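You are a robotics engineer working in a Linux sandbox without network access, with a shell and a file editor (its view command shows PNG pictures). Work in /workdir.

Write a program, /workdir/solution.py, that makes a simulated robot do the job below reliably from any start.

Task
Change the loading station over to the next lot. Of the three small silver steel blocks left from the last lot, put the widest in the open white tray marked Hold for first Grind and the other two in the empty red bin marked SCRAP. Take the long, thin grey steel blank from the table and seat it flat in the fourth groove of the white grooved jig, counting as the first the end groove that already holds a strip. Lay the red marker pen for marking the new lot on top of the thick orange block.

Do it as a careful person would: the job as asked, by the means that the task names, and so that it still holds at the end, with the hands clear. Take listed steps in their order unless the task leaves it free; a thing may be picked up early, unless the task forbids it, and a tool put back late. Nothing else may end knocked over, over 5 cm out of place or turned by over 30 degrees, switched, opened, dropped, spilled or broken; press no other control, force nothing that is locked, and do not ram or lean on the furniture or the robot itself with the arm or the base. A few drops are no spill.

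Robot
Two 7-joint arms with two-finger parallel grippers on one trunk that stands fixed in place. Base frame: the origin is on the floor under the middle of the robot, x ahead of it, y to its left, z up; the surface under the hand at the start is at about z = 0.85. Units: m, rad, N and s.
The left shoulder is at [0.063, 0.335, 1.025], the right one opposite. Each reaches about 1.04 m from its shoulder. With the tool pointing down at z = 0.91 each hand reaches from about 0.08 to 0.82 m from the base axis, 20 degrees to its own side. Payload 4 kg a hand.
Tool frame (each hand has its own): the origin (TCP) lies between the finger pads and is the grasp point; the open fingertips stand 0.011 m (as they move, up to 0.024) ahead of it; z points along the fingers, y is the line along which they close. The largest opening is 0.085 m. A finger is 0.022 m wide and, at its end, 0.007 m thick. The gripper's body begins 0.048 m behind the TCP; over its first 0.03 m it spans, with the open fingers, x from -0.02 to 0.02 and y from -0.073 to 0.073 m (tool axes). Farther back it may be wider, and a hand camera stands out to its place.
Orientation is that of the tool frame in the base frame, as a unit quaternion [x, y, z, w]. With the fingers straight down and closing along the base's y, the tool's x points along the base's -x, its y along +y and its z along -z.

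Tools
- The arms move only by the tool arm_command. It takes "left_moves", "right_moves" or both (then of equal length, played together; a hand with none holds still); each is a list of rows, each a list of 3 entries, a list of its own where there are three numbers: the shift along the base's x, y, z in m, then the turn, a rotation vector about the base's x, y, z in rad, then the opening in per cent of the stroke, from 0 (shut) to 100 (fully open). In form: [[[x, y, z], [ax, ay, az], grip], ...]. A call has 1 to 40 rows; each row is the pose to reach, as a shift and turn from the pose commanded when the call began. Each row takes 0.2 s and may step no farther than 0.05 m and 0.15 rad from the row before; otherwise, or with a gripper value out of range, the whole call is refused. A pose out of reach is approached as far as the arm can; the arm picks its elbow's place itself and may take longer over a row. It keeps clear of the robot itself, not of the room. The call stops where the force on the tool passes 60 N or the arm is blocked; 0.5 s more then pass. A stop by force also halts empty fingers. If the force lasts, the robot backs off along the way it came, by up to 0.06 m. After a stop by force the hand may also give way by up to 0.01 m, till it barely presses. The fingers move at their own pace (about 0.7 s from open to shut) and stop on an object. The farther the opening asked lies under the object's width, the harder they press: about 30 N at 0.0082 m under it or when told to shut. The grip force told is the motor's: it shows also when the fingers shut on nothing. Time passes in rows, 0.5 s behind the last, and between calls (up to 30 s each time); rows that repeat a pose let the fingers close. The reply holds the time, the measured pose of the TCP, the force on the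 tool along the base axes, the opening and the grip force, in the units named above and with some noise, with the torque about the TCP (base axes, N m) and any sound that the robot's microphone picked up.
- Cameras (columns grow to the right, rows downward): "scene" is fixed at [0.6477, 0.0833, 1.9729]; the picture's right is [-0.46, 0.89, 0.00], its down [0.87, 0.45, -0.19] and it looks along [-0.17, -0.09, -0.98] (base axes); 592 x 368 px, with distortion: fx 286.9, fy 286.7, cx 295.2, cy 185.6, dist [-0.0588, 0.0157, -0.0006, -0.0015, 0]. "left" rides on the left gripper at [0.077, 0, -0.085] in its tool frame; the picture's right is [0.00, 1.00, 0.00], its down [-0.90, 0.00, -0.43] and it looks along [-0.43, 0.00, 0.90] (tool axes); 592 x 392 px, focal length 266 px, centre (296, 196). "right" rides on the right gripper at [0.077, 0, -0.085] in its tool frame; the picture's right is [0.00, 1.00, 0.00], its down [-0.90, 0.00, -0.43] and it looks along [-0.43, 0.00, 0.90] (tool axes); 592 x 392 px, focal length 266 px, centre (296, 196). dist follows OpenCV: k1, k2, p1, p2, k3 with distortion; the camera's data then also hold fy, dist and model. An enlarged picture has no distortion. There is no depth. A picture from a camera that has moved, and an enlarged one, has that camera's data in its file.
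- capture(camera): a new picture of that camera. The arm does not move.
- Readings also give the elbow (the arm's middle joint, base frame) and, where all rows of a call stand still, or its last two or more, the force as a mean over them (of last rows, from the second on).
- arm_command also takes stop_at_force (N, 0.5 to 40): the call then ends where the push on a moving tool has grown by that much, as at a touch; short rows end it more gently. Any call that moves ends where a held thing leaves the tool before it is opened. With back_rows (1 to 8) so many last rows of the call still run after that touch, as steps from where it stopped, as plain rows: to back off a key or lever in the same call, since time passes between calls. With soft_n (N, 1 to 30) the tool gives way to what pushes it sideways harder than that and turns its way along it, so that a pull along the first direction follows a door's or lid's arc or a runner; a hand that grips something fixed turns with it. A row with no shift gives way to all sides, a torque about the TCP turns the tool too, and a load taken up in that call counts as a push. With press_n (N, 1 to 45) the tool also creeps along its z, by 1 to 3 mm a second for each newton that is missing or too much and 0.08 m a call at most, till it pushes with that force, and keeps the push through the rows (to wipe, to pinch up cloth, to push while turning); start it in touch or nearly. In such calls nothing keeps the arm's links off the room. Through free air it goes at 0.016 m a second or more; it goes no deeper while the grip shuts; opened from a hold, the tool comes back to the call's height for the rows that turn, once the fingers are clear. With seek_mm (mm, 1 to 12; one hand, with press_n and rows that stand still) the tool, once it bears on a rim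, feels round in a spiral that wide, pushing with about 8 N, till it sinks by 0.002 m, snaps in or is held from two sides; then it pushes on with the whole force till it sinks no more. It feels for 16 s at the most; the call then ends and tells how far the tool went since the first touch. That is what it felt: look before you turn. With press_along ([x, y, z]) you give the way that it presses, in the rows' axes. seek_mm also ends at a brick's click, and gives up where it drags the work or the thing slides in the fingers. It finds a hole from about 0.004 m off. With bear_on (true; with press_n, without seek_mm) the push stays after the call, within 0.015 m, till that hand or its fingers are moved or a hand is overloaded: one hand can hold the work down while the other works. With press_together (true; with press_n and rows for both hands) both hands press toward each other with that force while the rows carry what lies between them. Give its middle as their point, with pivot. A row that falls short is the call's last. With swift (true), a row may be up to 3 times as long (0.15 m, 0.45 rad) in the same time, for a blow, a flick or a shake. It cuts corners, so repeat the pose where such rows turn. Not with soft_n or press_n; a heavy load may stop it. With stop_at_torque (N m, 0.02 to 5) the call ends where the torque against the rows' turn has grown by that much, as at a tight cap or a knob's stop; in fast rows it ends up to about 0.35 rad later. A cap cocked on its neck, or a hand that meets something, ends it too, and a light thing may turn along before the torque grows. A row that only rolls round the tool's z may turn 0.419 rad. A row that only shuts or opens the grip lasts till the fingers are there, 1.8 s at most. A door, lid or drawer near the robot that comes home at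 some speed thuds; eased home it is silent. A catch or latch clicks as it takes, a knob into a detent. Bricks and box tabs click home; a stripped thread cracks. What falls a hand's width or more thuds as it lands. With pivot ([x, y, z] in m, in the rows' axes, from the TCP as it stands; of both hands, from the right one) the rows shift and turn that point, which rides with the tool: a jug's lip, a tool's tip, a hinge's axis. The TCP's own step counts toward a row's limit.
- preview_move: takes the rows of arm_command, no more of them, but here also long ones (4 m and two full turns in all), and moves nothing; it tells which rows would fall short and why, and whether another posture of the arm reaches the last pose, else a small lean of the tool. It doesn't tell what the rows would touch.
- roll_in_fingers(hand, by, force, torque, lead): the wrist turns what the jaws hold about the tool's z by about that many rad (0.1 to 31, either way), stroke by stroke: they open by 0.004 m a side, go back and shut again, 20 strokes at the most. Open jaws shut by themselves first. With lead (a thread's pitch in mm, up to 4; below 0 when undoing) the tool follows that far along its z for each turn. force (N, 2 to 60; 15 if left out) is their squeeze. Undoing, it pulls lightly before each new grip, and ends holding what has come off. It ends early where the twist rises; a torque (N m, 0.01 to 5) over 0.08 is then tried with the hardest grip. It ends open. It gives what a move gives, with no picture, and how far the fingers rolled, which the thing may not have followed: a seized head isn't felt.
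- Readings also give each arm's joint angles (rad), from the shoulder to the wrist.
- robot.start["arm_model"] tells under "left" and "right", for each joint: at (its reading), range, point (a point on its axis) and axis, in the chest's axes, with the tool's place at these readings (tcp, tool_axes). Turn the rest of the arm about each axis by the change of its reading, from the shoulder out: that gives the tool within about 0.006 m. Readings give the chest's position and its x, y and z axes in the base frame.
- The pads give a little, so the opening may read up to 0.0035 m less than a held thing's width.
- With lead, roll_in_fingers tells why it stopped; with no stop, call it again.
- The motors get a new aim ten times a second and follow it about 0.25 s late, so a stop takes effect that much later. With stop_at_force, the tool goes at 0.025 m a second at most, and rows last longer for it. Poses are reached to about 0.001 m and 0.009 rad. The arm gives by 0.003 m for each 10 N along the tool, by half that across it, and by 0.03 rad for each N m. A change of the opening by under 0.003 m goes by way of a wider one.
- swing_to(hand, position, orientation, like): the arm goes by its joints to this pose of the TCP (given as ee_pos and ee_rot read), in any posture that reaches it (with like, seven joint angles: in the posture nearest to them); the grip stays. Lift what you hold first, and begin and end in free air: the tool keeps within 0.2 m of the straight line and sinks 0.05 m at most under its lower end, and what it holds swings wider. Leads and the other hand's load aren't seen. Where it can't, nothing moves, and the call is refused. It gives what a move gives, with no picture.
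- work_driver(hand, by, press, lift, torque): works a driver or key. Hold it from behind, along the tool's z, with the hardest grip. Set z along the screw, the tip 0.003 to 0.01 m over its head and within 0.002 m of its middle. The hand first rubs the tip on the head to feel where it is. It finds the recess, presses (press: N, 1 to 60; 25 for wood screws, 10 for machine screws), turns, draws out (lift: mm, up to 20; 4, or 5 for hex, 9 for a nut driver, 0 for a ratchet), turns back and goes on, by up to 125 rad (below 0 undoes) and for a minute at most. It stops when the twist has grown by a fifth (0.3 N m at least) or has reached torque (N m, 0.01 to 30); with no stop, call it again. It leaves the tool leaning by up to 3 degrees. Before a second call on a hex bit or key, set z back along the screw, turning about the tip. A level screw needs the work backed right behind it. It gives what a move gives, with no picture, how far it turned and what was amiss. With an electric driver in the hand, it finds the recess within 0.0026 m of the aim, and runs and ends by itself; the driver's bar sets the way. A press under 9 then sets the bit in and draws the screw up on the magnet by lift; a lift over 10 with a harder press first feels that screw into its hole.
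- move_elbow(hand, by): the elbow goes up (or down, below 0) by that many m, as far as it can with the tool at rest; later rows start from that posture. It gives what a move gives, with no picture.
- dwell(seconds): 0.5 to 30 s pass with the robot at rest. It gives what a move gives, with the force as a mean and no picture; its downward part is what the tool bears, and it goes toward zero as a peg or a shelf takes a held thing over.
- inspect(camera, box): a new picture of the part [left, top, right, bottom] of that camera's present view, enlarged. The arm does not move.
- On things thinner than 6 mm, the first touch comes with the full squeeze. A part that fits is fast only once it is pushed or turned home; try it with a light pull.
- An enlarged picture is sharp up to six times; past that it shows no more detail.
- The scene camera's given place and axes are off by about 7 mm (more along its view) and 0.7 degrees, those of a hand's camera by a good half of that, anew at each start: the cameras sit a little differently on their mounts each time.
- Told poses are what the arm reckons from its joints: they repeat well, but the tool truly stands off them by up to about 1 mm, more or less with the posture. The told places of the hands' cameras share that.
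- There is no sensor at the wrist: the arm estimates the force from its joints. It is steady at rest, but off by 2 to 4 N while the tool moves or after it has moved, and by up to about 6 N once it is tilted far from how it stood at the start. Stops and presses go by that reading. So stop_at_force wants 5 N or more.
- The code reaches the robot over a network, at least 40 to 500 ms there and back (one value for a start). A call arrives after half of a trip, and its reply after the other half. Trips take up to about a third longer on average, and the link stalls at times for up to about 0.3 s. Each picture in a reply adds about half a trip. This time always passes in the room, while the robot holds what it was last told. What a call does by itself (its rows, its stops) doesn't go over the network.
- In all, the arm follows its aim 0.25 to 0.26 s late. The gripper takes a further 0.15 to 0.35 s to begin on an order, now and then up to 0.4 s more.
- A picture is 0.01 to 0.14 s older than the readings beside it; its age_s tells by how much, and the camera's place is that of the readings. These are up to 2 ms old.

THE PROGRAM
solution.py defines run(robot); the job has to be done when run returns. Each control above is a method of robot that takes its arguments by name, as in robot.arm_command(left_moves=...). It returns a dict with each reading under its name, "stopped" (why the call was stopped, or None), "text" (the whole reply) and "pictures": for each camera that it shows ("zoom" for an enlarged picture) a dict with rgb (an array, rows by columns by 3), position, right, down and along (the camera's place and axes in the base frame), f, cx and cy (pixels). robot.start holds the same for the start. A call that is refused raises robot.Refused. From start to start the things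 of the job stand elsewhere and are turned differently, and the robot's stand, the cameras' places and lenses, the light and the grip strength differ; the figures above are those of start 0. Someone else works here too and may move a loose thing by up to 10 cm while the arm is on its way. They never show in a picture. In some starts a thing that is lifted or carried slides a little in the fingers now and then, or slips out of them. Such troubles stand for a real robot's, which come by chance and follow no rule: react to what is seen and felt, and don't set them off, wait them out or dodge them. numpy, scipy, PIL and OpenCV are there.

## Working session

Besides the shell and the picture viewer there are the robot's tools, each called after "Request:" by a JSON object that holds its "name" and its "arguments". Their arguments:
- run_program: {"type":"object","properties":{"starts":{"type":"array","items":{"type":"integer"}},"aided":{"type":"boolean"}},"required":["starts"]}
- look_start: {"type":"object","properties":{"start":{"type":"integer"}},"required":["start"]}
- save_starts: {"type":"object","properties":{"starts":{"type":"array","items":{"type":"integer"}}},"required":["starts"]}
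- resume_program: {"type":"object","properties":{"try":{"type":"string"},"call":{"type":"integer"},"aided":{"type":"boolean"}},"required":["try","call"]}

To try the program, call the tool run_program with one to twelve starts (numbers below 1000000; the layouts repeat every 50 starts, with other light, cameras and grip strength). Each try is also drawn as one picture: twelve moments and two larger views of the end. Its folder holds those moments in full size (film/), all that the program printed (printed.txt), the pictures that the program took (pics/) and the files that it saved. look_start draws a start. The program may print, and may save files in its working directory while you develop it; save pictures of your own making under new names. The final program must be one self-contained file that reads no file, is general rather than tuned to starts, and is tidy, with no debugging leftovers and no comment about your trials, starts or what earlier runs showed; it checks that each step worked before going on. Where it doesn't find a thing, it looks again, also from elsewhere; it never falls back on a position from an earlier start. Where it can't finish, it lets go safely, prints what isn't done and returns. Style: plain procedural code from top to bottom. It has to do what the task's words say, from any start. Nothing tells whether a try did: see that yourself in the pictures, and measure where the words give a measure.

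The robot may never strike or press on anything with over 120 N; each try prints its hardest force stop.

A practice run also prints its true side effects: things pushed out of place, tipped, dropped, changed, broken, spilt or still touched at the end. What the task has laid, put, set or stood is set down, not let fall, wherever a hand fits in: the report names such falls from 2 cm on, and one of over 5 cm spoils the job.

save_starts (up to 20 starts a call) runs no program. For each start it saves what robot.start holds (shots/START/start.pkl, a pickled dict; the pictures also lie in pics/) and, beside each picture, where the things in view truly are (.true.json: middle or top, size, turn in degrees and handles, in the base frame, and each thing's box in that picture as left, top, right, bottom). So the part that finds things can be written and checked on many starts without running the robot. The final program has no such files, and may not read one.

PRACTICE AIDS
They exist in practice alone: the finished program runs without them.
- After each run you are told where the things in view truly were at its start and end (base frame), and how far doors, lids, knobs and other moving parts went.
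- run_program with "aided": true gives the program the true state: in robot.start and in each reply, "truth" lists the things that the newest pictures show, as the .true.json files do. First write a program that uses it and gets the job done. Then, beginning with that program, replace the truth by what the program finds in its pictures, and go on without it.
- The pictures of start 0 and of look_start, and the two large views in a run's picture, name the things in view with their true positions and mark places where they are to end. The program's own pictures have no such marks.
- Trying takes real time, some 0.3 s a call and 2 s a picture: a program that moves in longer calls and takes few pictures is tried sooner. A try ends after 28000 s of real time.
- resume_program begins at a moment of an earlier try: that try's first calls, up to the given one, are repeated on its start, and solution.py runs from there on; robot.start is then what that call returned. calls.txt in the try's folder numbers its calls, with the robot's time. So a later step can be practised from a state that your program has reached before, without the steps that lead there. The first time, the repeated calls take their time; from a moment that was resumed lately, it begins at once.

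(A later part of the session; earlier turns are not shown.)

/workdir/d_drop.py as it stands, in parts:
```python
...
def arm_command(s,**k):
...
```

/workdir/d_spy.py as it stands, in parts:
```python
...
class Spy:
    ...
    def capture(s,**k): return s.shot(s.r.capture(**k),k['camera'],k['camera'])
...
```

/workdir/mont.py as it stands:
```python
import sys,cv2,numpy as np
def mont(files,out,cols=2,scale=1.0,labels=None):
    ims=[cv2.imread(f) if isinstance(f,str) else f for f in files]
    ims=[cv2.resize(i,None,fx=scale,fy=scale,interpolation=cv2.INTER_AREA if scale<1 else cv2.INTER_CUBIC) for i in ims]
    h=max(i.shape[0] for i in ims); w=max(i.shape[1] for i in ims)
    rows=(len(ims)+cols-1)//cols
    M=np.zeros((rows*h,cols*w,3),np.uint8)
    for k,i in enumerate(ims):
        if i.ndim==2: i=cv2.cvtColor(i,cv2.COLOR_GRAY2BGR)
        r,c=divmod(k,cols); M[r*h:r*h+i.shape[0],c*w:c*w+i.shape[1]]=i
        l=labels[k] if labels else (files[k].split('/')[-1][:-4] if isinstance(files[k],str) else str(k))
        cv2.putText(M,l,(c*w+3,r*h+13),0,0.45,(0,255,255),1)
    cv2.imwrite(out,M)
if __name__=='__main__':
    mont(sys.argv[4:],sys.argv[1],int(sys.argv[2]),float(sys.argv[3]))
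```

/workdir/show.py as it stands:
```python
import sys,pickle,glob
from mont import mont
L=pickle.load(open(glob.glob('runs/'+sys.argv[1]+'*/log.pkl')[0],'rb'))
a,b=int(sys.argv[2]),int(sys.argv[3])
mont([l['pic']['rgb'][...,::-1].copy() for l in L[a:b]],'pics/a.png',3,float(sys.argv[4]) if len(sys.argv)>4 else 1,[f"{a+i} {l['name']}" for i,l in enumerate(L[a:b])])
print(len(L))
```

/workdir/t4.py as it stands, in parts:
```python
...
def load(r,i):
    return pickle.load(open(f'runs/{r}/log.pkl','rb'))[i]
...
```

```bash
cd /workdir && sed -n 14,56p runs/033_start69/say.txt | cut -c1-175; python - <<'E'
import pickle
L=pickle.load(open('runs/033_start69/log.pkl','rb'))
for i,l in enumerate(L[:18]): print(i,l['name'],'orange block' in l['shown'],l['true'].get('orange block').round(3))
E
python show.py 033_start69 8 17 0.7
```

```text
#13 PIC 7 right calibrate_hand:
   CAL right True [ 0.2 -0.5 -1.6  0.4 -2.4 -1.3] err 1.8,-0.2mm -0.3deg
#14 49.6 r move/travel/go_over 6r g100 [0.6271, -0.3075, 1.0494] F [0.9, -2.8, 0.6] gap 0.0853 0.1 j [0.1, 0.6, 0.2, 0.9, -0.1, 1.6, 0.0] 
#15 PIC 8 right look_closely:['bin']
   seen ['bin'] on table 0.5s: 0.96 bin [0.662, -0.313, 1.564] err -1.9,-1.7mm -0.4deg | 0.52 bin [0.662, -0.201, 4.709] err 110.5,-2.3mm -0.2deg | 0.52 bin [0.661, -0.402, 7.
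#16 54.5 r move/travel/go_over 14r g100 [0.5091, -0.0859, 1.034] F [0.8, -1.3, 1.1] gap 0.0853 0.1 j [0.4, 0.5, -0.2, 1.2, 0.1, 1.4, 1.0] 
#17 PIC 9 right look_closely:['orange block']
   seen ['orange block'] on table 0.1s: 0.82 orange block [0.511, -0.059, -0.004] err 1.8,0.1mm -0.2deg
#18 PIC 10 right face_screws:
#19 60.5 r move/travel/park 16r g100 [0.3806, -0.6488, 1.0842] F [1.4, -1.0, -0.2] gap 0.0853 0.0 j [-0.8, 0.3, -0.0, 1.3, 0.0, 1.5, 2.3] 
#20 64.6 l move/travel/go_over 15r g100 [0.7208, 0.1861, 1.0354] F [0.5, -0.3, -0.2] gap 0.0853 0.1 j [0.3, 0.9, 0.4, 0.6, -0.3, 1.6, -0.1] 
#21 PIC 11 left look_closely:['tray']
   seen ['tray'] on table 0.5s: 0.85 tray [0.772, 0.183, 1.574] err -0.8,-1.6mm 0.2deg | 0.44 tray [0.773, 0.131, 1.573] err 51.1,-1.4mm 0.2deg | 0.42 tray [0.772, 0.239, 1.57
#22 71.6 l move/travel/go_over 26r g100 [0.3492, 0.045, 1.0529] F [1.6, 0.0, -1.3] gap 0.0853 0.0 j [0.6, 0.3, -0.3, 1.6, 0.1, 1.3, 2.3] 
#23 PIC 12 left find:['blank', 'leaning blank']
   seen ['marker'] on table 1.1s: 0.91 marker [0.432, 0.148, 1.462] err 0.7,3.0mm -0.2deg | 0.42 marker [0.445, 0.238, 4.611] err 91.9,-0.8mm 0.2deg | 0.40 marker [0.419, 0.02
   seen ['blank', 'leaning blank'] on table 5.5s: 0.55 blank [0.275, 0.051, 1.838] err -2.1,-0.5mm 0.3deg | 0.21 blank [0.261, 0.101, 1.838] err -53.8,-0.8mm 0.3deg | 0.17 bla
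#24 83.0 l move/travel/park 17r g100 [0.3803, 0.6507, 1.0842] F [0.5, -0.4, -1.3] gap 0.0853 0.2 j [-0.5, 0.4, 0.4, 1.3, -0.2, 1.5, 2.6] 
#25 88.1 r move/travel/go_over 21r g100 [0.2749, 0.0515, 0.9755] F [1.1, -1.6, 2.1] gap 0.0853 0.0 j [0.7, 0.4, -0.5, 1.6, 0.2, 1.2, 0.6] 
#26 PIC 13 right look_closely:['blank', 'leaning blank']
   seen ['blank', 'leaning blank'] on table 2.7s: 0.61 blank [0.278, 0.05, 1.827] err -0.2,2.3mm -0.3deg | 0.17 blank [0.272, 0.072, 1.827] err -22.7,2.4mm -0.3deg | 0.12 blan
   TAKE blank table [0.278 0.05  1.827] true [ 0.276  0.049 -1.309  0.85   0.852  0.   ]
#27 93.8 r move/travel/pick_up 5r g33 [0.278, 0.0445, 0.905] F [1.1, -0.8, 0.5] gap 0.0283 0.1 j [0.4, 0.4, -0.6, 2.0, -0.0, 0.6, 0.9] 
#28 95.0 r take/take/do_step 2r g33 [0.2781, 0.0445, 0.905] F [1.0, -0.5, 0.9] gap 0.0283 0.0 j [0.4, 0.4, -0.6, 2.0, -0.0, 0.6, 0.9] 
#29 96.0 r move/pick_up/take 1r g33 [0.2792, 0.0461, 0.9037] F [1.7, -3.0, 0.9] gap 0.0283 0.0 j [0.4, 0.4, -0.6, 2.0, -0.0, 0.6, 0.9] 
#30 100.1 r <genexpr>/lower/pick_up 17r g33 [0.2793, 0.0453, 0.8758] F [2.6, -1.9, 1.9] gap 0.0283 0.2 j [0.5, 0.5, -0.6, 2.0, 0.0, 0.5, 0.9] ['stopped in row 16 (right hand):
#31 101.1 r pick_up/take/take 1r g33 [0.2792, 0.0458, 0.8757] F [3.5, -2.4, 3.5] gap 0.0288 0.7 j [0.5, 0.5, -0.5, 2.0, 0.0, 0.5, 0.9] 
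#32 103.8 r take/take/do_step 2r g8 [0.2803, 0.0466, 0.8766] F [3.1, -1.4, 5.8] gap 0.012 11.6 j [0.5, 0.5, -0.5, 2.0, 0.0, 0.5, 0.9] 
#33 105.4 r move/pick_up/take 4r g8 [0.2795, 0.0457, 0.8996] F [0.8, -1.6, 0.1] gap 0.012 11.6 j [0.4, 0.4, -0.6, 2.0, 0.0, 0.6, 0.9] 
#34 108.7 r INJECT DROP blank row 9/18 [0.4111, -0.1237, 0.9598] F [0.1, 0.5, 1.5] gap 0.0239 0.1 j [0.3, 0.2, -0.2, 1.9, 0.0, 0.8, 0.1] 
#35 110.4 r reclose [0.4113, -0.1228, 0.9602] F [0.3, -1.6, 1.8] gap 0.0061 0.2 j [0.3, 0.2, -0.2, 1.9, 0.0, 0.8, 0.1] 
   TROUBLE RuntimeError('it slipped out of the fingers')
#36 111.6 r move/back_off/back_off 2r g8 [0.4108, -0.1235, 0.9797] F [-0.6, -2.9, -0.8] gap 0.0061 0.1 j [0.3, 0.2, -0.2, 1.9, 0.0, 0.9, 0.1] 
#37 113.7 r move/travel/go_over 6r g100 [0.4579, -0.2363, 1.04] F [2.2, -0.4, 1.5] gap 0.0853 0.0 j [0.2, 0.3, -0.0, 1.6, 0.0, 1.3, -0.2] 
   MOVED block 5 [ 0.328 -0.125  2.897] [ 0.324 -0.122  2.95 ]
   MOVED blank [ 0.276  0.049 -1.309] [ 0.361 -0.067 -1.518]
   MOVED orange block [ 0.509 -0.059  0.   ] [ 0.518  0.004 -0.017]
#38 PIC 14 right look_closely:['jig']
   seen ['jig'] on table 1.3s: 1.00 jig [0.488, -0.236, -0.005] err 1.8,-0.2mm -0.3deg | 0.40 jig [0.487, -0.332, 3.137] err 1.4,-96.4mm -0.2deg | 0.31 jig [0.492, -0.302, 6.1
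#39 121.5 r move/travel/go_over 26r g100 [0.4151, -0.1199, 1.0534] F [1.1, -3.2, 1.2] gap 0.0853 0.1 j [0.1, 0.3, -0.6, 1.5, 0.2, 1.4, 2.4] 
#40 PIC 15 right find:['blank', 'leaning blank']
   seen ['marker'] on table 1.2s: 0.58 marker [0.434, 0.125, 4.599] err -22.1,-1.7mm -0.5deg | 0.49 marker [0.476, 0.082, 3.102] err -60.1,-47.3mm -86.2deg | 0.39 marker [0.39
   seen ['blank', 'leaning blank'] on table 5.4s: 0.58 blank [0.363, -0.065, 1.62] err -1.9,2.2mm -0.2deg | 0.27 blank [0.362, -0.042, 1.623] err -24.6,2.2mm 0.0deg | 0.25 bla
0 start True [ 0.509 -0.059  0.     0.85   0.9    0.   ]
1 start True [ 0.509 -0.059  0.     0.85   0.9    0.   ]
2 start True [ 0.509 -0.059  0.     0.85   0.9    0.   ]
3 wide_views: True [ 0.509 -0.059  0.     0.85   0.9    0.   ]
4 calibrate_hand: True [ 0.509 -0.059  0.     0.85   0.9    0.   ]
5 calibrate_hand: True [ 0.509 -0.059  0.     0.85   0.9    0.   ]
6 calibrate_hand: True [ 0.509 -0.059  0.     0.85   0.9    0.   ]
7 calibrate_hand: True [ 0.509 -0.059  0.     0.85   0.9    0.   ]
8 look_closely:['bin'] True [ 0.509 -0.059  0.     0.85   0.9    0.   ]
9 look_closely:['orange block'] True [ 0.509 -0.059  0.     0.85   0.9    0.   ]
10 face_screws: True [ 0.509 -0.059  0.     0.85   0.9    0.   ]
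11 look_closely:['tray'] True [ 0.509 -0.059  0.     0.85   0.9    0.   ]
12 find:['blank', 'leaning blank'] True [ 0.509 -0.059  0.     0.85   0.9    0.   ]
13 look_closely:['blank', 'leaning blank'] True [ 0.509 -0.059  0.     0.85   0.9    0.   ]
14 look_closely:['jig'] True [ 0.518  0.004 -0.017  0.85   0.9    0.   ]
15 find:['blank', 'leaning blank'] True [ 0.518  0.004 -0.017  0.85   0.9    0.   ]
16 look_closely:['blank', 'leaning blank'] True [ 0.518  0.004 -0.017  0.85   0.9    0.   ]
17 look_closely:['jig'] True [ 0.518  0.004 -0.017  0.85   0.9    0.   ]
56
```

View /workdir/pics/a.png

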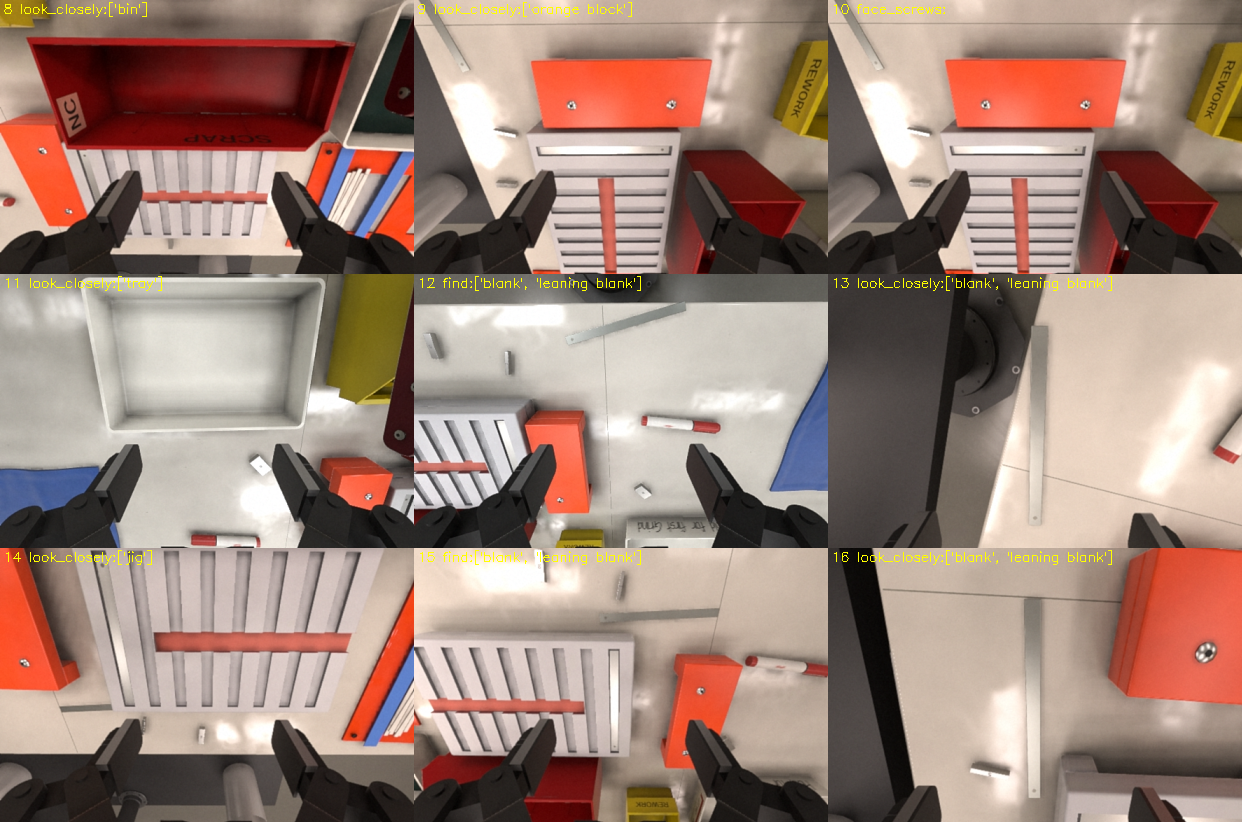

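```bash
cd /workdir && grep -H "MOVED" runs/0[0-2]*/say.txt runs/03[012]*/say.txt | grep "orange\|bin\|tray\|jig" | cut -c1-140; ls runs/033_start69 runs/033_start69/film; sed -n 25,40p runs/033_start69/calls.txt; python - <<'E'
import pickle
L=pickle.load(open('runs/033_start69/log.pkl','rb'))
print([ (i,l['true']['orange block'][:3].round(3).tolist()) for i,l in enumerate(L) if i>12 and (i<16 or abs(l['true']['orange block']-L[i-1]['true']['orange block']).max()>0.001)])
E
```

```text
runs/009_start0/say.txt:   MOVED tray [ 0.774  0.287 -3.124] [ 1.035  0.335 -1.571]
runs/009_start0/say.txt:   MOVED tray [ 1.035  0.335 -1.571] [ 0.774  0.287 -3.124]
runs/009_start0/say.txt:   MOVED tray [ 0.774  0.287 -3.124] [ 0.71  -0.531 -1.606]
runs/009_start0/say.txt:   MOVED tray [ 0.71  -0.531 -1.606] [ 0.774  0.287 -3.124]
runs/009_start0/say.txt:   MOVED tray [ 0.774  0.287 -3.124] [ 0.71  -0.531 -1.606]
runs/009_start0/say.txt:   MOVED tray [ 0.71  -0.531 -1.606] [ 0.774  0.287 -3.124]
runs/009_start1/say.txt:   MOVED tray [ 0.824  0.232 -1.571] [ 1.035  0.285 -1.571]
runs/009_start3/say.txt:   MOVED tray [ 0.674  0.332 -1.571] [ 0.885  0.385 -1.571]
runs/009_start3/say.txt:   MOVED tray [ 0.885  0.384 -1.571] [ 0.674  0.332 -1.571]
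runs/015_start0/say.txt:   MOVED jig [ 0.536 -0.138  0.   ] [ 0.527 -0.17   0.14 ]
runs/015_start0/say.txt:   MOVED orange block [0.542 0.024 3.124] [ 0.402 -0.019  4.171]
runs/016_start0/say.txt:   MOVED orange block [0.554 0.042 0.   ] [0.551 0.031 3.142]
runs/018_start10/say.txt:   MOVED orange block [0.459 0.041 0.   ] [0.533 0.044 0.017]
runs/027_start53/say.txt:   MOVED bin [ 0.596 -0.134  1.257] [ 0.587 -0.163  1.274]
runs/033_start69:
calls.txt
film
film.png
log.pkl
pics
printed.txt
say.txt
solution.py

runs/033_start69/film:
00_0s.png
01_33s.png
02_60s.png
03_94s.png
04_122s.png
05_182s.png
06_235s.png
07_336s.png
08_436s.png
09_552s.png
10_722s.png
11_891s.png
25 88.1 s arm_command
26 88.5 s inspect
27 93.8 s arm_command
28 95.0 s arm_command
29 96.0 s arm_command
30 100.1 s arm_command
31 101.1 s arm_command
32 103.8 s arm_command
33 105.4 s arm_command
34 108.7 s arm_command
35 110.4 s arm_command
36 111.6 s arm_command
37 113.7 s arm_command
38 114.0 s capture
39 121.5 s arm_command
40 121.9 s capture
[(13, [0.509, -0.059, 0.0]), (14, [0.518, 0.004, -0.017]), (15, [0.518, 0.004, -0.017])]
```

```bash
cd /workdir && cat > shows.py <<'E'
import sys,pickle,glob
from mont import mont
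ims=[];labs=[];C={}
for a in sys.argv[2:]:
    r,ii=a.split(':')
    L=pickle.load(open(glob.glob('runs/'+r+'*/log.pkl')[0],'rb'))
    for i in ii.split(','):
        l=L[int(i)]; ims.append(l['pic']['rgb'][...,::-1].copy()); labs.append(f"{r[4:]} {i} {l['name'][:22]}")
mont(ims,'pics/a.png',3,float(sys.argv[1]),labs)
E
python shows.py 0.9 033_start71:15,16,36 033_start72:14,26,29 033_start73:17,20,22
```

```text
(no output)
```

View /workdir/pics/a.png

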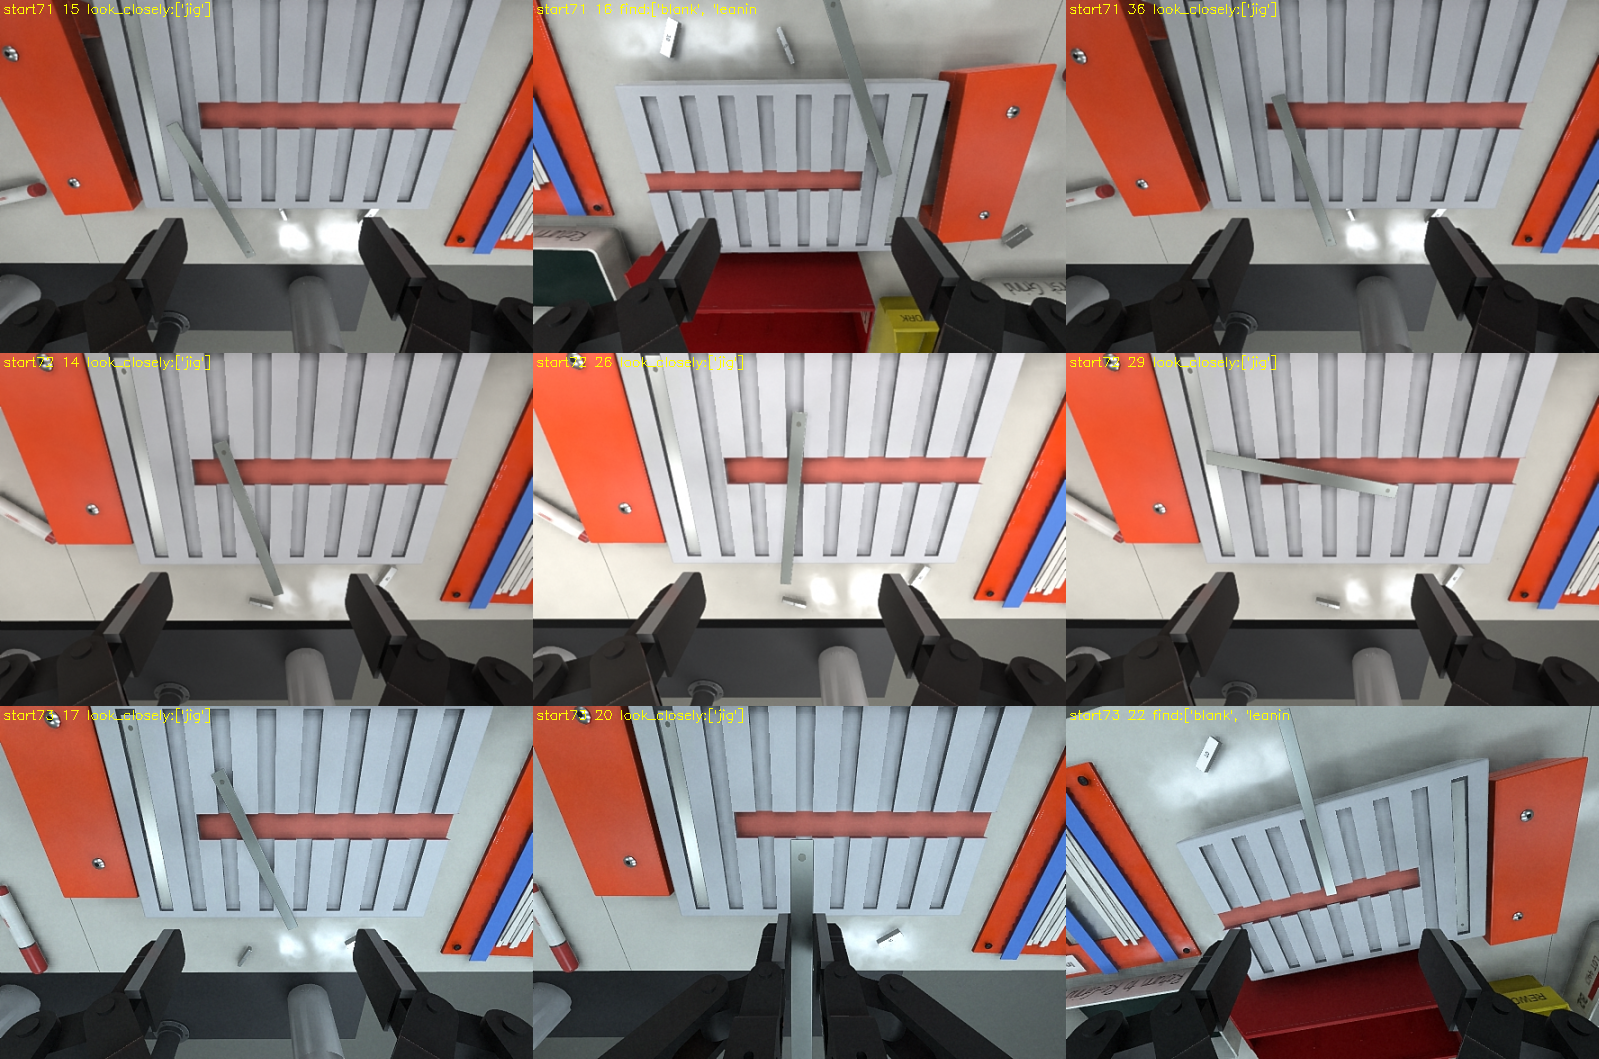

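```bash
cd /workdir && sed -n '/PIC 36 /,/PIC 38 /p' runs/033_start71/say.txt | cut -c1-260; sed -n '/PIC 29 /,/PIC 31 /p' runs/033_start72/say.txt | cut -c1-260; cat > solution.py <<'E'
def run(robot):
    r = robot.capture(camera="scene")
    print([(t["name"], t.get("centre")) for t in r["truth"] if t["name"] in ("stop block", "steel blank")])
E
```

```text
#97 PIC 36 right look_closely:['jig']
   seen ['jig'] on table 1.0s: 0.54 jig [0.486, -0.25, 0.003] err -0.4,-14.2mm 0.2deg | 0.52 jig [0.486, -0.357, 3.145] err -0.1,-120.6mm 0.2deg | 0.47 jig [0.485, -0.224, 0.009] err -1.0,11.5mm 0.5deg
#98 470.2 r move/travel/go_over 24r g100 [0.4848, -0.2373, 1.0532] F [-1.5, 2.0, 0.4] gap 0.0848 0.1 j [-0.5, 0.5, -1.2, 1.4, 0.5, 1.5, 2.2] 
#99 PIC 37 right find:['jig']
   seen ['marker'] on table 0.7s: 0.27 marker [0.368, -0.367, 5.483] err -471.0,110.4mm 31.1deg | 0.27 marker [0.371, -0.33, 5.175] err -436.2,99.5mm 13.5deg | 0.25 marker [0.367, -0.401, 5.566] err -503.6,119.2mm 35.9deg
   seen ['jig'] on table 0.9s: 0.78 jig [0.485, -0.309, 0.005] err -0.6,-72.7mm 0.3deg | 0.55 jig [0.484, -0.25, 0.008] err -2.1,-14.3mm 0.5deg | 0.54 jig [0.485, -0.357, 3.149] err -0.9,-120.8mm 0.4deg
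#100 477.2 r move/travel/go_over 24r g100 [0.4548, -0.3095, 1.0409] F [-1.1, 1.7, -0.5] gap 0.0848 0.0 j [-0.3, 0.3, -0.5, 1.6, 0.1, 1.3, -0.2] 
#101 PIC 38 right look_closely:['jig']
#116 PIC 29 right look_closely:['jig']
   seen ['jig'] on table 1.0s: 0.84 jig [0.535, -0.342, 3.134] err -1.2,-106.2mm -0.5deg | 0.47 jig [0.536, -0.223, -0.004] err -0.0,13.2mm -0.2deg | 0.44 jig [0.536, -0.248, 6.273] err 0.3,-12.4mm -0.6deg
#117 433.1 r move/travel/go_over 4r g100 [0.5048, -0.3421, 1.0404] F [-0.3, 0.5, 0.7] gap 0.0853 0.1 j [-0.4, 0.4, -0.5, 1.5, 0.2, 1.4, -0.1] 
#118 PIC 30 right look_closely:['jig']
   seen ['jig'] on table 0.9s: 0.61 jig [0.535, -0.449, 3.134] err -0.8,-212.9mm -0.5deg | 0.44 jig [0.537, -0.329, -0.003] err 0.5,-93.5mm -0.2deg | 0.39 jig [0.537, -0.248, 6.278] err 1.0,-12.1mm -0.3deg
#119 436.3 r move/travel/go_over 4r g100 [0.505, -0.4484, 1.0396] F [-1.3, -0.4, 0.7] gap 0.0853 0.1 j [-0.6, 0.4, -0.4, 1.4, 0.2, 1.4, 0.1] 
#120 PIC 31 right look_closely:['jig']
```

Request:
{"name": "resume_program", "arguments": {"try": "033_start69", "call": 33, "aided": true}}

```text
start 69: the program ran to its end; ended at 106 s after 1 calls; force stops 0; side effects: blank is still touched; picture: runs/034_start69/film.png
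truly, at the start (base frame, m): gauge block middle [0.328, -0.125, 0.854], turned 166.0 degrees; scrap bin middle [0.66, -0.311, 0.907], turned 0.0 degrees; gauge block middle [0.303, -0.226, 0.854], turned -5.0 degrees; gauge block middle [0.601, 0.09, 0.854], turned -138.0 degrees; parts tray middle [0.774, 0.182, 0.876], turned -90.0 degrees; steel blank middle [0.276, 0.049, 0.851], turned -75.0 degrees; fourth jig groove top [0.486, -0.236, 0.9], turned -90.0 degrees; marker pen middle [0.435, 0.147, 0.859], turned 84.0 degrees; stop block middle [0.509, -0.059, 0.875], turned -90.0 degrees; loading jig middle [0.486, -0.255, 0.878], turned -90.0 degrees; ground strip middle [0.486, -0.129, 0.902], turned 0.0 degrees; plastic guide middle [0.42, -0.543, 0.86], turned -91.0 degrees; plastic spacer middle [0.408, -0.561, 0.86], turned -91.0 degrees; plastic spacer middle [0.418, -0.569, 0.862], turned -94.0 degrees; plastic spacer middle [0.41, -0.569, 0.86], turned -91.0 degrees; plastic spacer middle [0.415, -0.577, 0.86], turned -91.0 degrees
truly, at the end (base frame, m): gauge block middle [0.328, -0.125, 0.854], turned 166.0 degrees; scrap bin middle [0.66, -0.311, 0.907], turned 0.0 degrees; gauge block middle [0.303, -0.226, 0.854], turned -5.0 degrees; gauge block middle [0.601, 0.09, 0.854], turned -138.0 degrees; parts tray middle [0.774, 0.182, 0.876], turned -90.0 degrees; steel blank middle [0.278, 0.049, 0.874], turned -76.0 degrees; fourth jig groove top [0.486, -0.236, 0.9], turned -90.0 degrees; marker pen middle [0.435, 0.147, 0.859], turned 84.0 degrees; stop block middle [0.509, -0.059, 0.875], turned -90.0 degrees; ground strip middle [0.486, -0.129, 0.902], turned 0.0 degrees; microfibre cloth middle [0.441, 0.519, 0.853], its own corners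 [[0.267, 0.68, 0.853], [0.282, 0.356, 0.854], [0.605, 0.365, 0.853], [0.59, 0.688, 0.855]], 100% lying open; loading jig middle [0.486, -0.255, 0.878], turned -90.0 degrees; line one start button middle [0.79, 0.73, 0.982], slid to -0.0 (shut 0.0, open 0.004)
truly, parts that move: line two start button slides from 0 (shut) to 4 (open) mm: -0 at the start, -0 to -0 on the way, -0 at the end; line two direction switch turns from -45 (shut) to 45 (open) degrees: 0 at the start, 0 to 0 on the way, 0 at the end; line one start button slides from 0 (shut) to 4 (open) mm: -0 at the start, -0 to -0 on the way, -0 at the end
[('steel blank', [0.278, 0.049, 0.874]), ('stop block', [0.509, -0.059, 0.875])]
```

Request:
{"name": "resume_program", "arguments": {"try": "033_start69", "call": 35, "aided": true}}

```text
start 69: the program ran to its end; ended at 111 s after 1 calls; force stops 0; side effects: orange block was pushed out of place; picture: runs/035_start69/film.png
truly, at the start (base frame, m): gauge block middle [0.328, -0.125, 0.854], turned 166.0 degrees; scrap bin middle [0.66, -0.311, 0.907], turned 0.0 degrees; gauge block middle [0.303, -0.226, 0.854], turned -5.0 degrees; gauge block middle [0.601, 0.09, 0.854], turned -138.0 degrees; parts tray middle [0.774, 0.182, 0.876], turned -90.0 degrees; steel blank middle [0.276, 0.049, 0.851], turned -75.0 degrees; fourth jig groove top [0.486, -0.236, 0.9], turned -90.0 degrees; marker pen middle [0.435, 0.147, 0.859], turned 84.0 degrees; stop block middle [0.509, -0.059, 0.875], turned -90.0 degrees; loading jig middle [0.486, -0.255, 0.878], turned -90.0 degrees; ground strip middle [0.486, -0.129, 0.902], turned 0.0 degrees; plastic guide middle [0.42, -0.543, 0.86], turned -91.0 degrees; plastic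 spacer middle [0.408, -0.561, 0.86], turned -91.0 degrees; plastic spacer middle [0.418, -0.569, 0.862], turned -94.0 degrees; plastic spacer middle [0.41, -0.569, 0.86], turned -91.0 degrees; plastic spacer middle [0.415, -0.577, 0.86], turned -91.0 degrees
truly, at the end (base frame, m): gauge block middle [0.324, -0.122, 0.854], turned 169.0 degrees; scrap bin middle [0.66, -0.311, 0.907], turned 0.0 degrees; gauge block middle [0.303, -0.226, 0.854], turned -5.0 degrees; gauge block middle [0.601, 0.09, 0.854], turned -138.0 degrees; parts tray middle [0.774, 0.182, 0.876], turned -90.0 degrees; steel blank middle [0.361, -0.067, 0.851], turned -87.0 degrees; fourth jig groove top [0.486, -0.236, 0.9], turned -90.0 degrees; marker pen middle [0.435, 0.147, 0.859], turned 84.0 degrees; stop block middle [0.518, 0.004, 0.875], turned -91.0 degrees; ground strip middle [0.486, -0.129, 0.902], turned 0.0 degrees; loading jig middle [0.486, -0.255, 0.878], turned -90.0 degrees; microfibre cloth middle [0.441, 0.519, 0.853], its own corners [[0.267, 0.68, 0.853], [0.282, 0.356, 0.854], [0.605, 0.365, 0.853], [0.59, 0.688, 0.855]], 100% lying open; line one start button middle [0.79, 0.73, 0.982], slid to -0.0 (shut 0.0, open 0.004); plastic guide middle [0.42, -0.543, 0.86], turned -91.0 degrees; line two start button middle [0.823, -0.282, 0.982], slid to -0.0 (shut 0.0, open 0.004); plastic spacer middle [0.408, -0.561, 0.86], turned -91.0 degrees
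truly, parts that move: line one start button slides from 0 (shut) to 4 (open) mm: -0 at the start, -0 to -0 on the way, -0 at the end; line two start button slides from 0 (shut) to 4 (open) mm: -0 at the start, -0 to -0 on the way, -0 at the end
[('steel blank', [0.361, -0.067, 0.851]), ('stop block', [0.518, 0.004, 0.875])]
```

```bash
cd /workdir && cat > solution.py <<'E'
import numpy as np
def run(robot):
    def show(tag):
        r = robot.capture(camera="scene")
        print(tag, r["right_ee_pos"], [(t["name"], t.get("centre"), t["yaw"]) for t in r["truth"] if t["name"] in ("stop block", "steel blank")])
    robot.arm_command(right_moves=[[[0,0,0.03],[0,0,0],7.6],[[0,0,0.06],[0,0,0],7.6]])
    for k in range(3):
        robot.arm_command(right_moves=[[[0.022*i,-0.028*i,0],[0,0,0],7.6] for i in (1,2)]); show(k)
E
```

```text
(no output)
```

Request:
{"name": "resume_program", "arguments": {"try": "033_start69", "call": 33, "aided": true}}

```text
start 69: the program crashed; ended at 109 s after 3 calls; force stops 0; side effects: blank is still touched; picture: runs/036_start69/film.png
truly, at the start (base frame, m): gauge block middle [0.328, -0.125, 0.854], turned 166.0 degrees; scrap bin middle [0.66, -0.311, 0.907], turned 0.0 degrees; gauge block middle [0.303, -0.226, 0.854], turned -5.0 degrees; gauge block middle [0.601, 0.09, 0.854], turned -138.0 degrees; parts tray middle [0.774, 0.182, 0.876], turned -90.0 degrees; steel blank middle [0.276, 0.049, 0.851], turned -75.0 degrees; fourth jig groove top [0.486, -0.236, 0.9], turned -90.0 degrees; marker pen middle [0.435, 0.147, 0.859], turned 84.0 degrees; stop block middle [0.509, -0.059, 0.875], turned -90.0 degrees; loading jig middle [0.486, -0.255, 0.878], turned -90.0 degrees; ground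 strip middle [0.486, -0.129, 0.902], turned 0.0 degrees; plastic guide middle [0.42, -0.543, 0.86], turned -91.0 degrees; plastic spacer middle [0.408, -0.561, 0.86], turned -91.0 degrees; plastic spacer middle [0.418, -0.569, 0.862], turned -94.0 degrees; plastic spacer middle [0.41, -0.569, 0.86], turned -91.0 degrees; plastic spacer middle [0.415, -0.577, 0.86], turned -91.0 degrees
truly, at the end (base frame, m): gauge block middle [0.328, -0.125, 0.854], turned 166.0 degrees; scrap bin middle [0.66, -0.311, 0.907], turned 0.0 degrees; gauge block middle [0.601, 0.09, 0.854], turned -138.0 degrees; parts tray middle [0.774, 0.182, 0.876], turned -90.0 degrees; steel blank middle [0.322, -0.006, 0.934], turned -76.0 degrees; fourth jig groove top [0.486, -0.236, 0.9], turned -90.0 degrees; marker pen middle [0.435, 0.147, 0.859], turned 84.0 degrees; stop block middle [0.509, -0.059, 0.875], turned -90.0 degrees; ground strip middle [0.486, -0.129, 0.902], turned 0.0 degrees; microfibre cloth middle [0.441, 0.519, 0.853], its own corners [[0.267, 0.68, 0.853], [0.282, 0.356, 0.854], [0.605, 0.365, 0.853], [0.59, 0.688, 0.855]], 100% lying open; loading jig middle [0.486, -0.255, 0.878], turned -90.0 degrees; line one start button middle [0.79, 0.73, 0.982], slid to -0.0 (shut 0.0, open 0.004)
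truly, parts that move: line one start button slides from 0 (shut) to 4 (open) mm: -0 at the start, -0 to -0 on the way, -0 at the end
Traceback (most recent call last):
  File "solution.py", line 8, in run
    robot.arm_command(right_moves=[[[0.022*i,-0.028*i,0],[0,0,0],7.6] for i in (1,2)]); show(k)
                                                                                        ~~~~^^^
  File "solution.py", line 5, in show
    print(tag, r["right_ee_pos"], [(t["name"], t.get("centre"), t["yaw"]) for t in r["truth"] if t["name"] in ("stop block", "steel blank")])
               ~^^^^^^^^^^^^^^^^
KeyError: 'right_ee_pos'
```

```bash
cd /workdir && sed -i 's/r\["right_ee_pos"\], //' solution.py
```

```text
(no output)
```

Request:
{"name": "resume_program", "arguments": {"try": "033_start69", "call": 33, "aided": true}}

```text
start 69: the program ran to its end; ended at 112 s after 7 calls; force stops 0; side effects: blank is still touched; picture: runs/037_start69/film.png
truly, at the start (base frame, m): gauge block middle [0.328, -0.125, 0.854], turned 166.0 degrees; scrap bin middle [0.66, -0.311, 0.907], turned 0.0 degrees; gauge block middle [0.303, -0.226, 0.854], turned -5.0 degrees; gauge block middle [0.601, 0.09, 0.854], turned -138.0 degrees; parts tray middle [0.774, 0.182, 0.876], turned -90.0 degrees; steel blank middle [0.276, 0.049, 0.851], turned -75.0 degrees; fourth jig groove top [0.486, -0.236, 0.9], turned -90.0 degrees; marker pen middle [0.435, 0.147, 0.859], turned 84.0 degrees; stop block middle [0.509, -0.059, 0.875], turned -90.0 degrees; loading jig middle [0.486, -0.255, 0.878], turned -90.0 degrees; ground strip middle [0.486, -0.129, 0.902], turned 0.0 degrees; plastic guide middle [0.42, -0.543, 0.86], turned -91.0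 degrees; plastic spacer middle [0.408, -0.561, 0.86], turned -91.0 degrees; plastic spacer middle [0.418, -0.569, 0.862], turned -94.0 degrees; plastic spacer middle [0.41, -0.569, 0.86], turned -91.0 degrees; plastic spacer middle [0.415, -0.577, 0.86], turned -91.0 degrees
truly, at the end (base frame, m): gauge block middle [0.328, -0.125, 0.854], turned 166.0 degrees; scrap bin middle [0.66, -0.311, 0.907], turned 0.0 degrees; gauge block middle [0.303, -0.226, 0.854], turned -5.0 degrees; gauge block middle [0.601, 0.09, 0.854], turned -138.0 degrees; parts tray middle [0.774, 0.182, 0.876], turned -90.0 degrees; steel blank middle [0.41, -0.118, 0.934], turned -76.0 degrees; marker pen middle [0.435, 0.147, 0.859], turned 84.0 degrees; stop block middle [0.509, -0.059, 0.875], turned -90.0 degrees; ground strip middle [0.486, -0.129, 0.902], turned 0.0 degrees; loading jig middle [0.486, -0.255, 0.878], turned -90.0 degrees; microfibre cloth middle [0.441, 0.519, 0.853], its own corners [[0.267, 0.68, 0.853], [0.282, 0.356, 0.854], [0.605, 0.365, 0.853], [0.59, 0.688, 0.855]], 100% lying open; line one start button middle [0.79, 0.73, 0.982], slid to -0.0 (shut 0.0, open 0.004); plastic guide middle [0.42, -0.543, 0.86], turned -91.0 degrees; line two start button middle [0.823, -0.282, 0.982], slid to -0.0 (shut 0.0, open 0.004)
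truly, parts that move: line one start button slides from 0 (shut) to 4 (open) mm: -0 at the start, -0 to -0 on the way, -0 at the end; line two start button slides from 0 (shut) to 4 (open) mm: -0 at the start, -0 to -0 on the way, -0 at the end
0 [('steel blank', [0.322, -0.006, 0.934], -76.0), ('stop block', [0.509, -0.059, 0.875], -90.0)]
1 [('steel blank', [0.366, -0.063, 0.934], -76.0), ('stop block', [0.509, -0.059, 0.875], -90.0)]
2 [('steel blank', [0.41, -0.118, 0.934], -76.0), ('stop block', [0.509, -0.059, 0.875], -90.0)]
```

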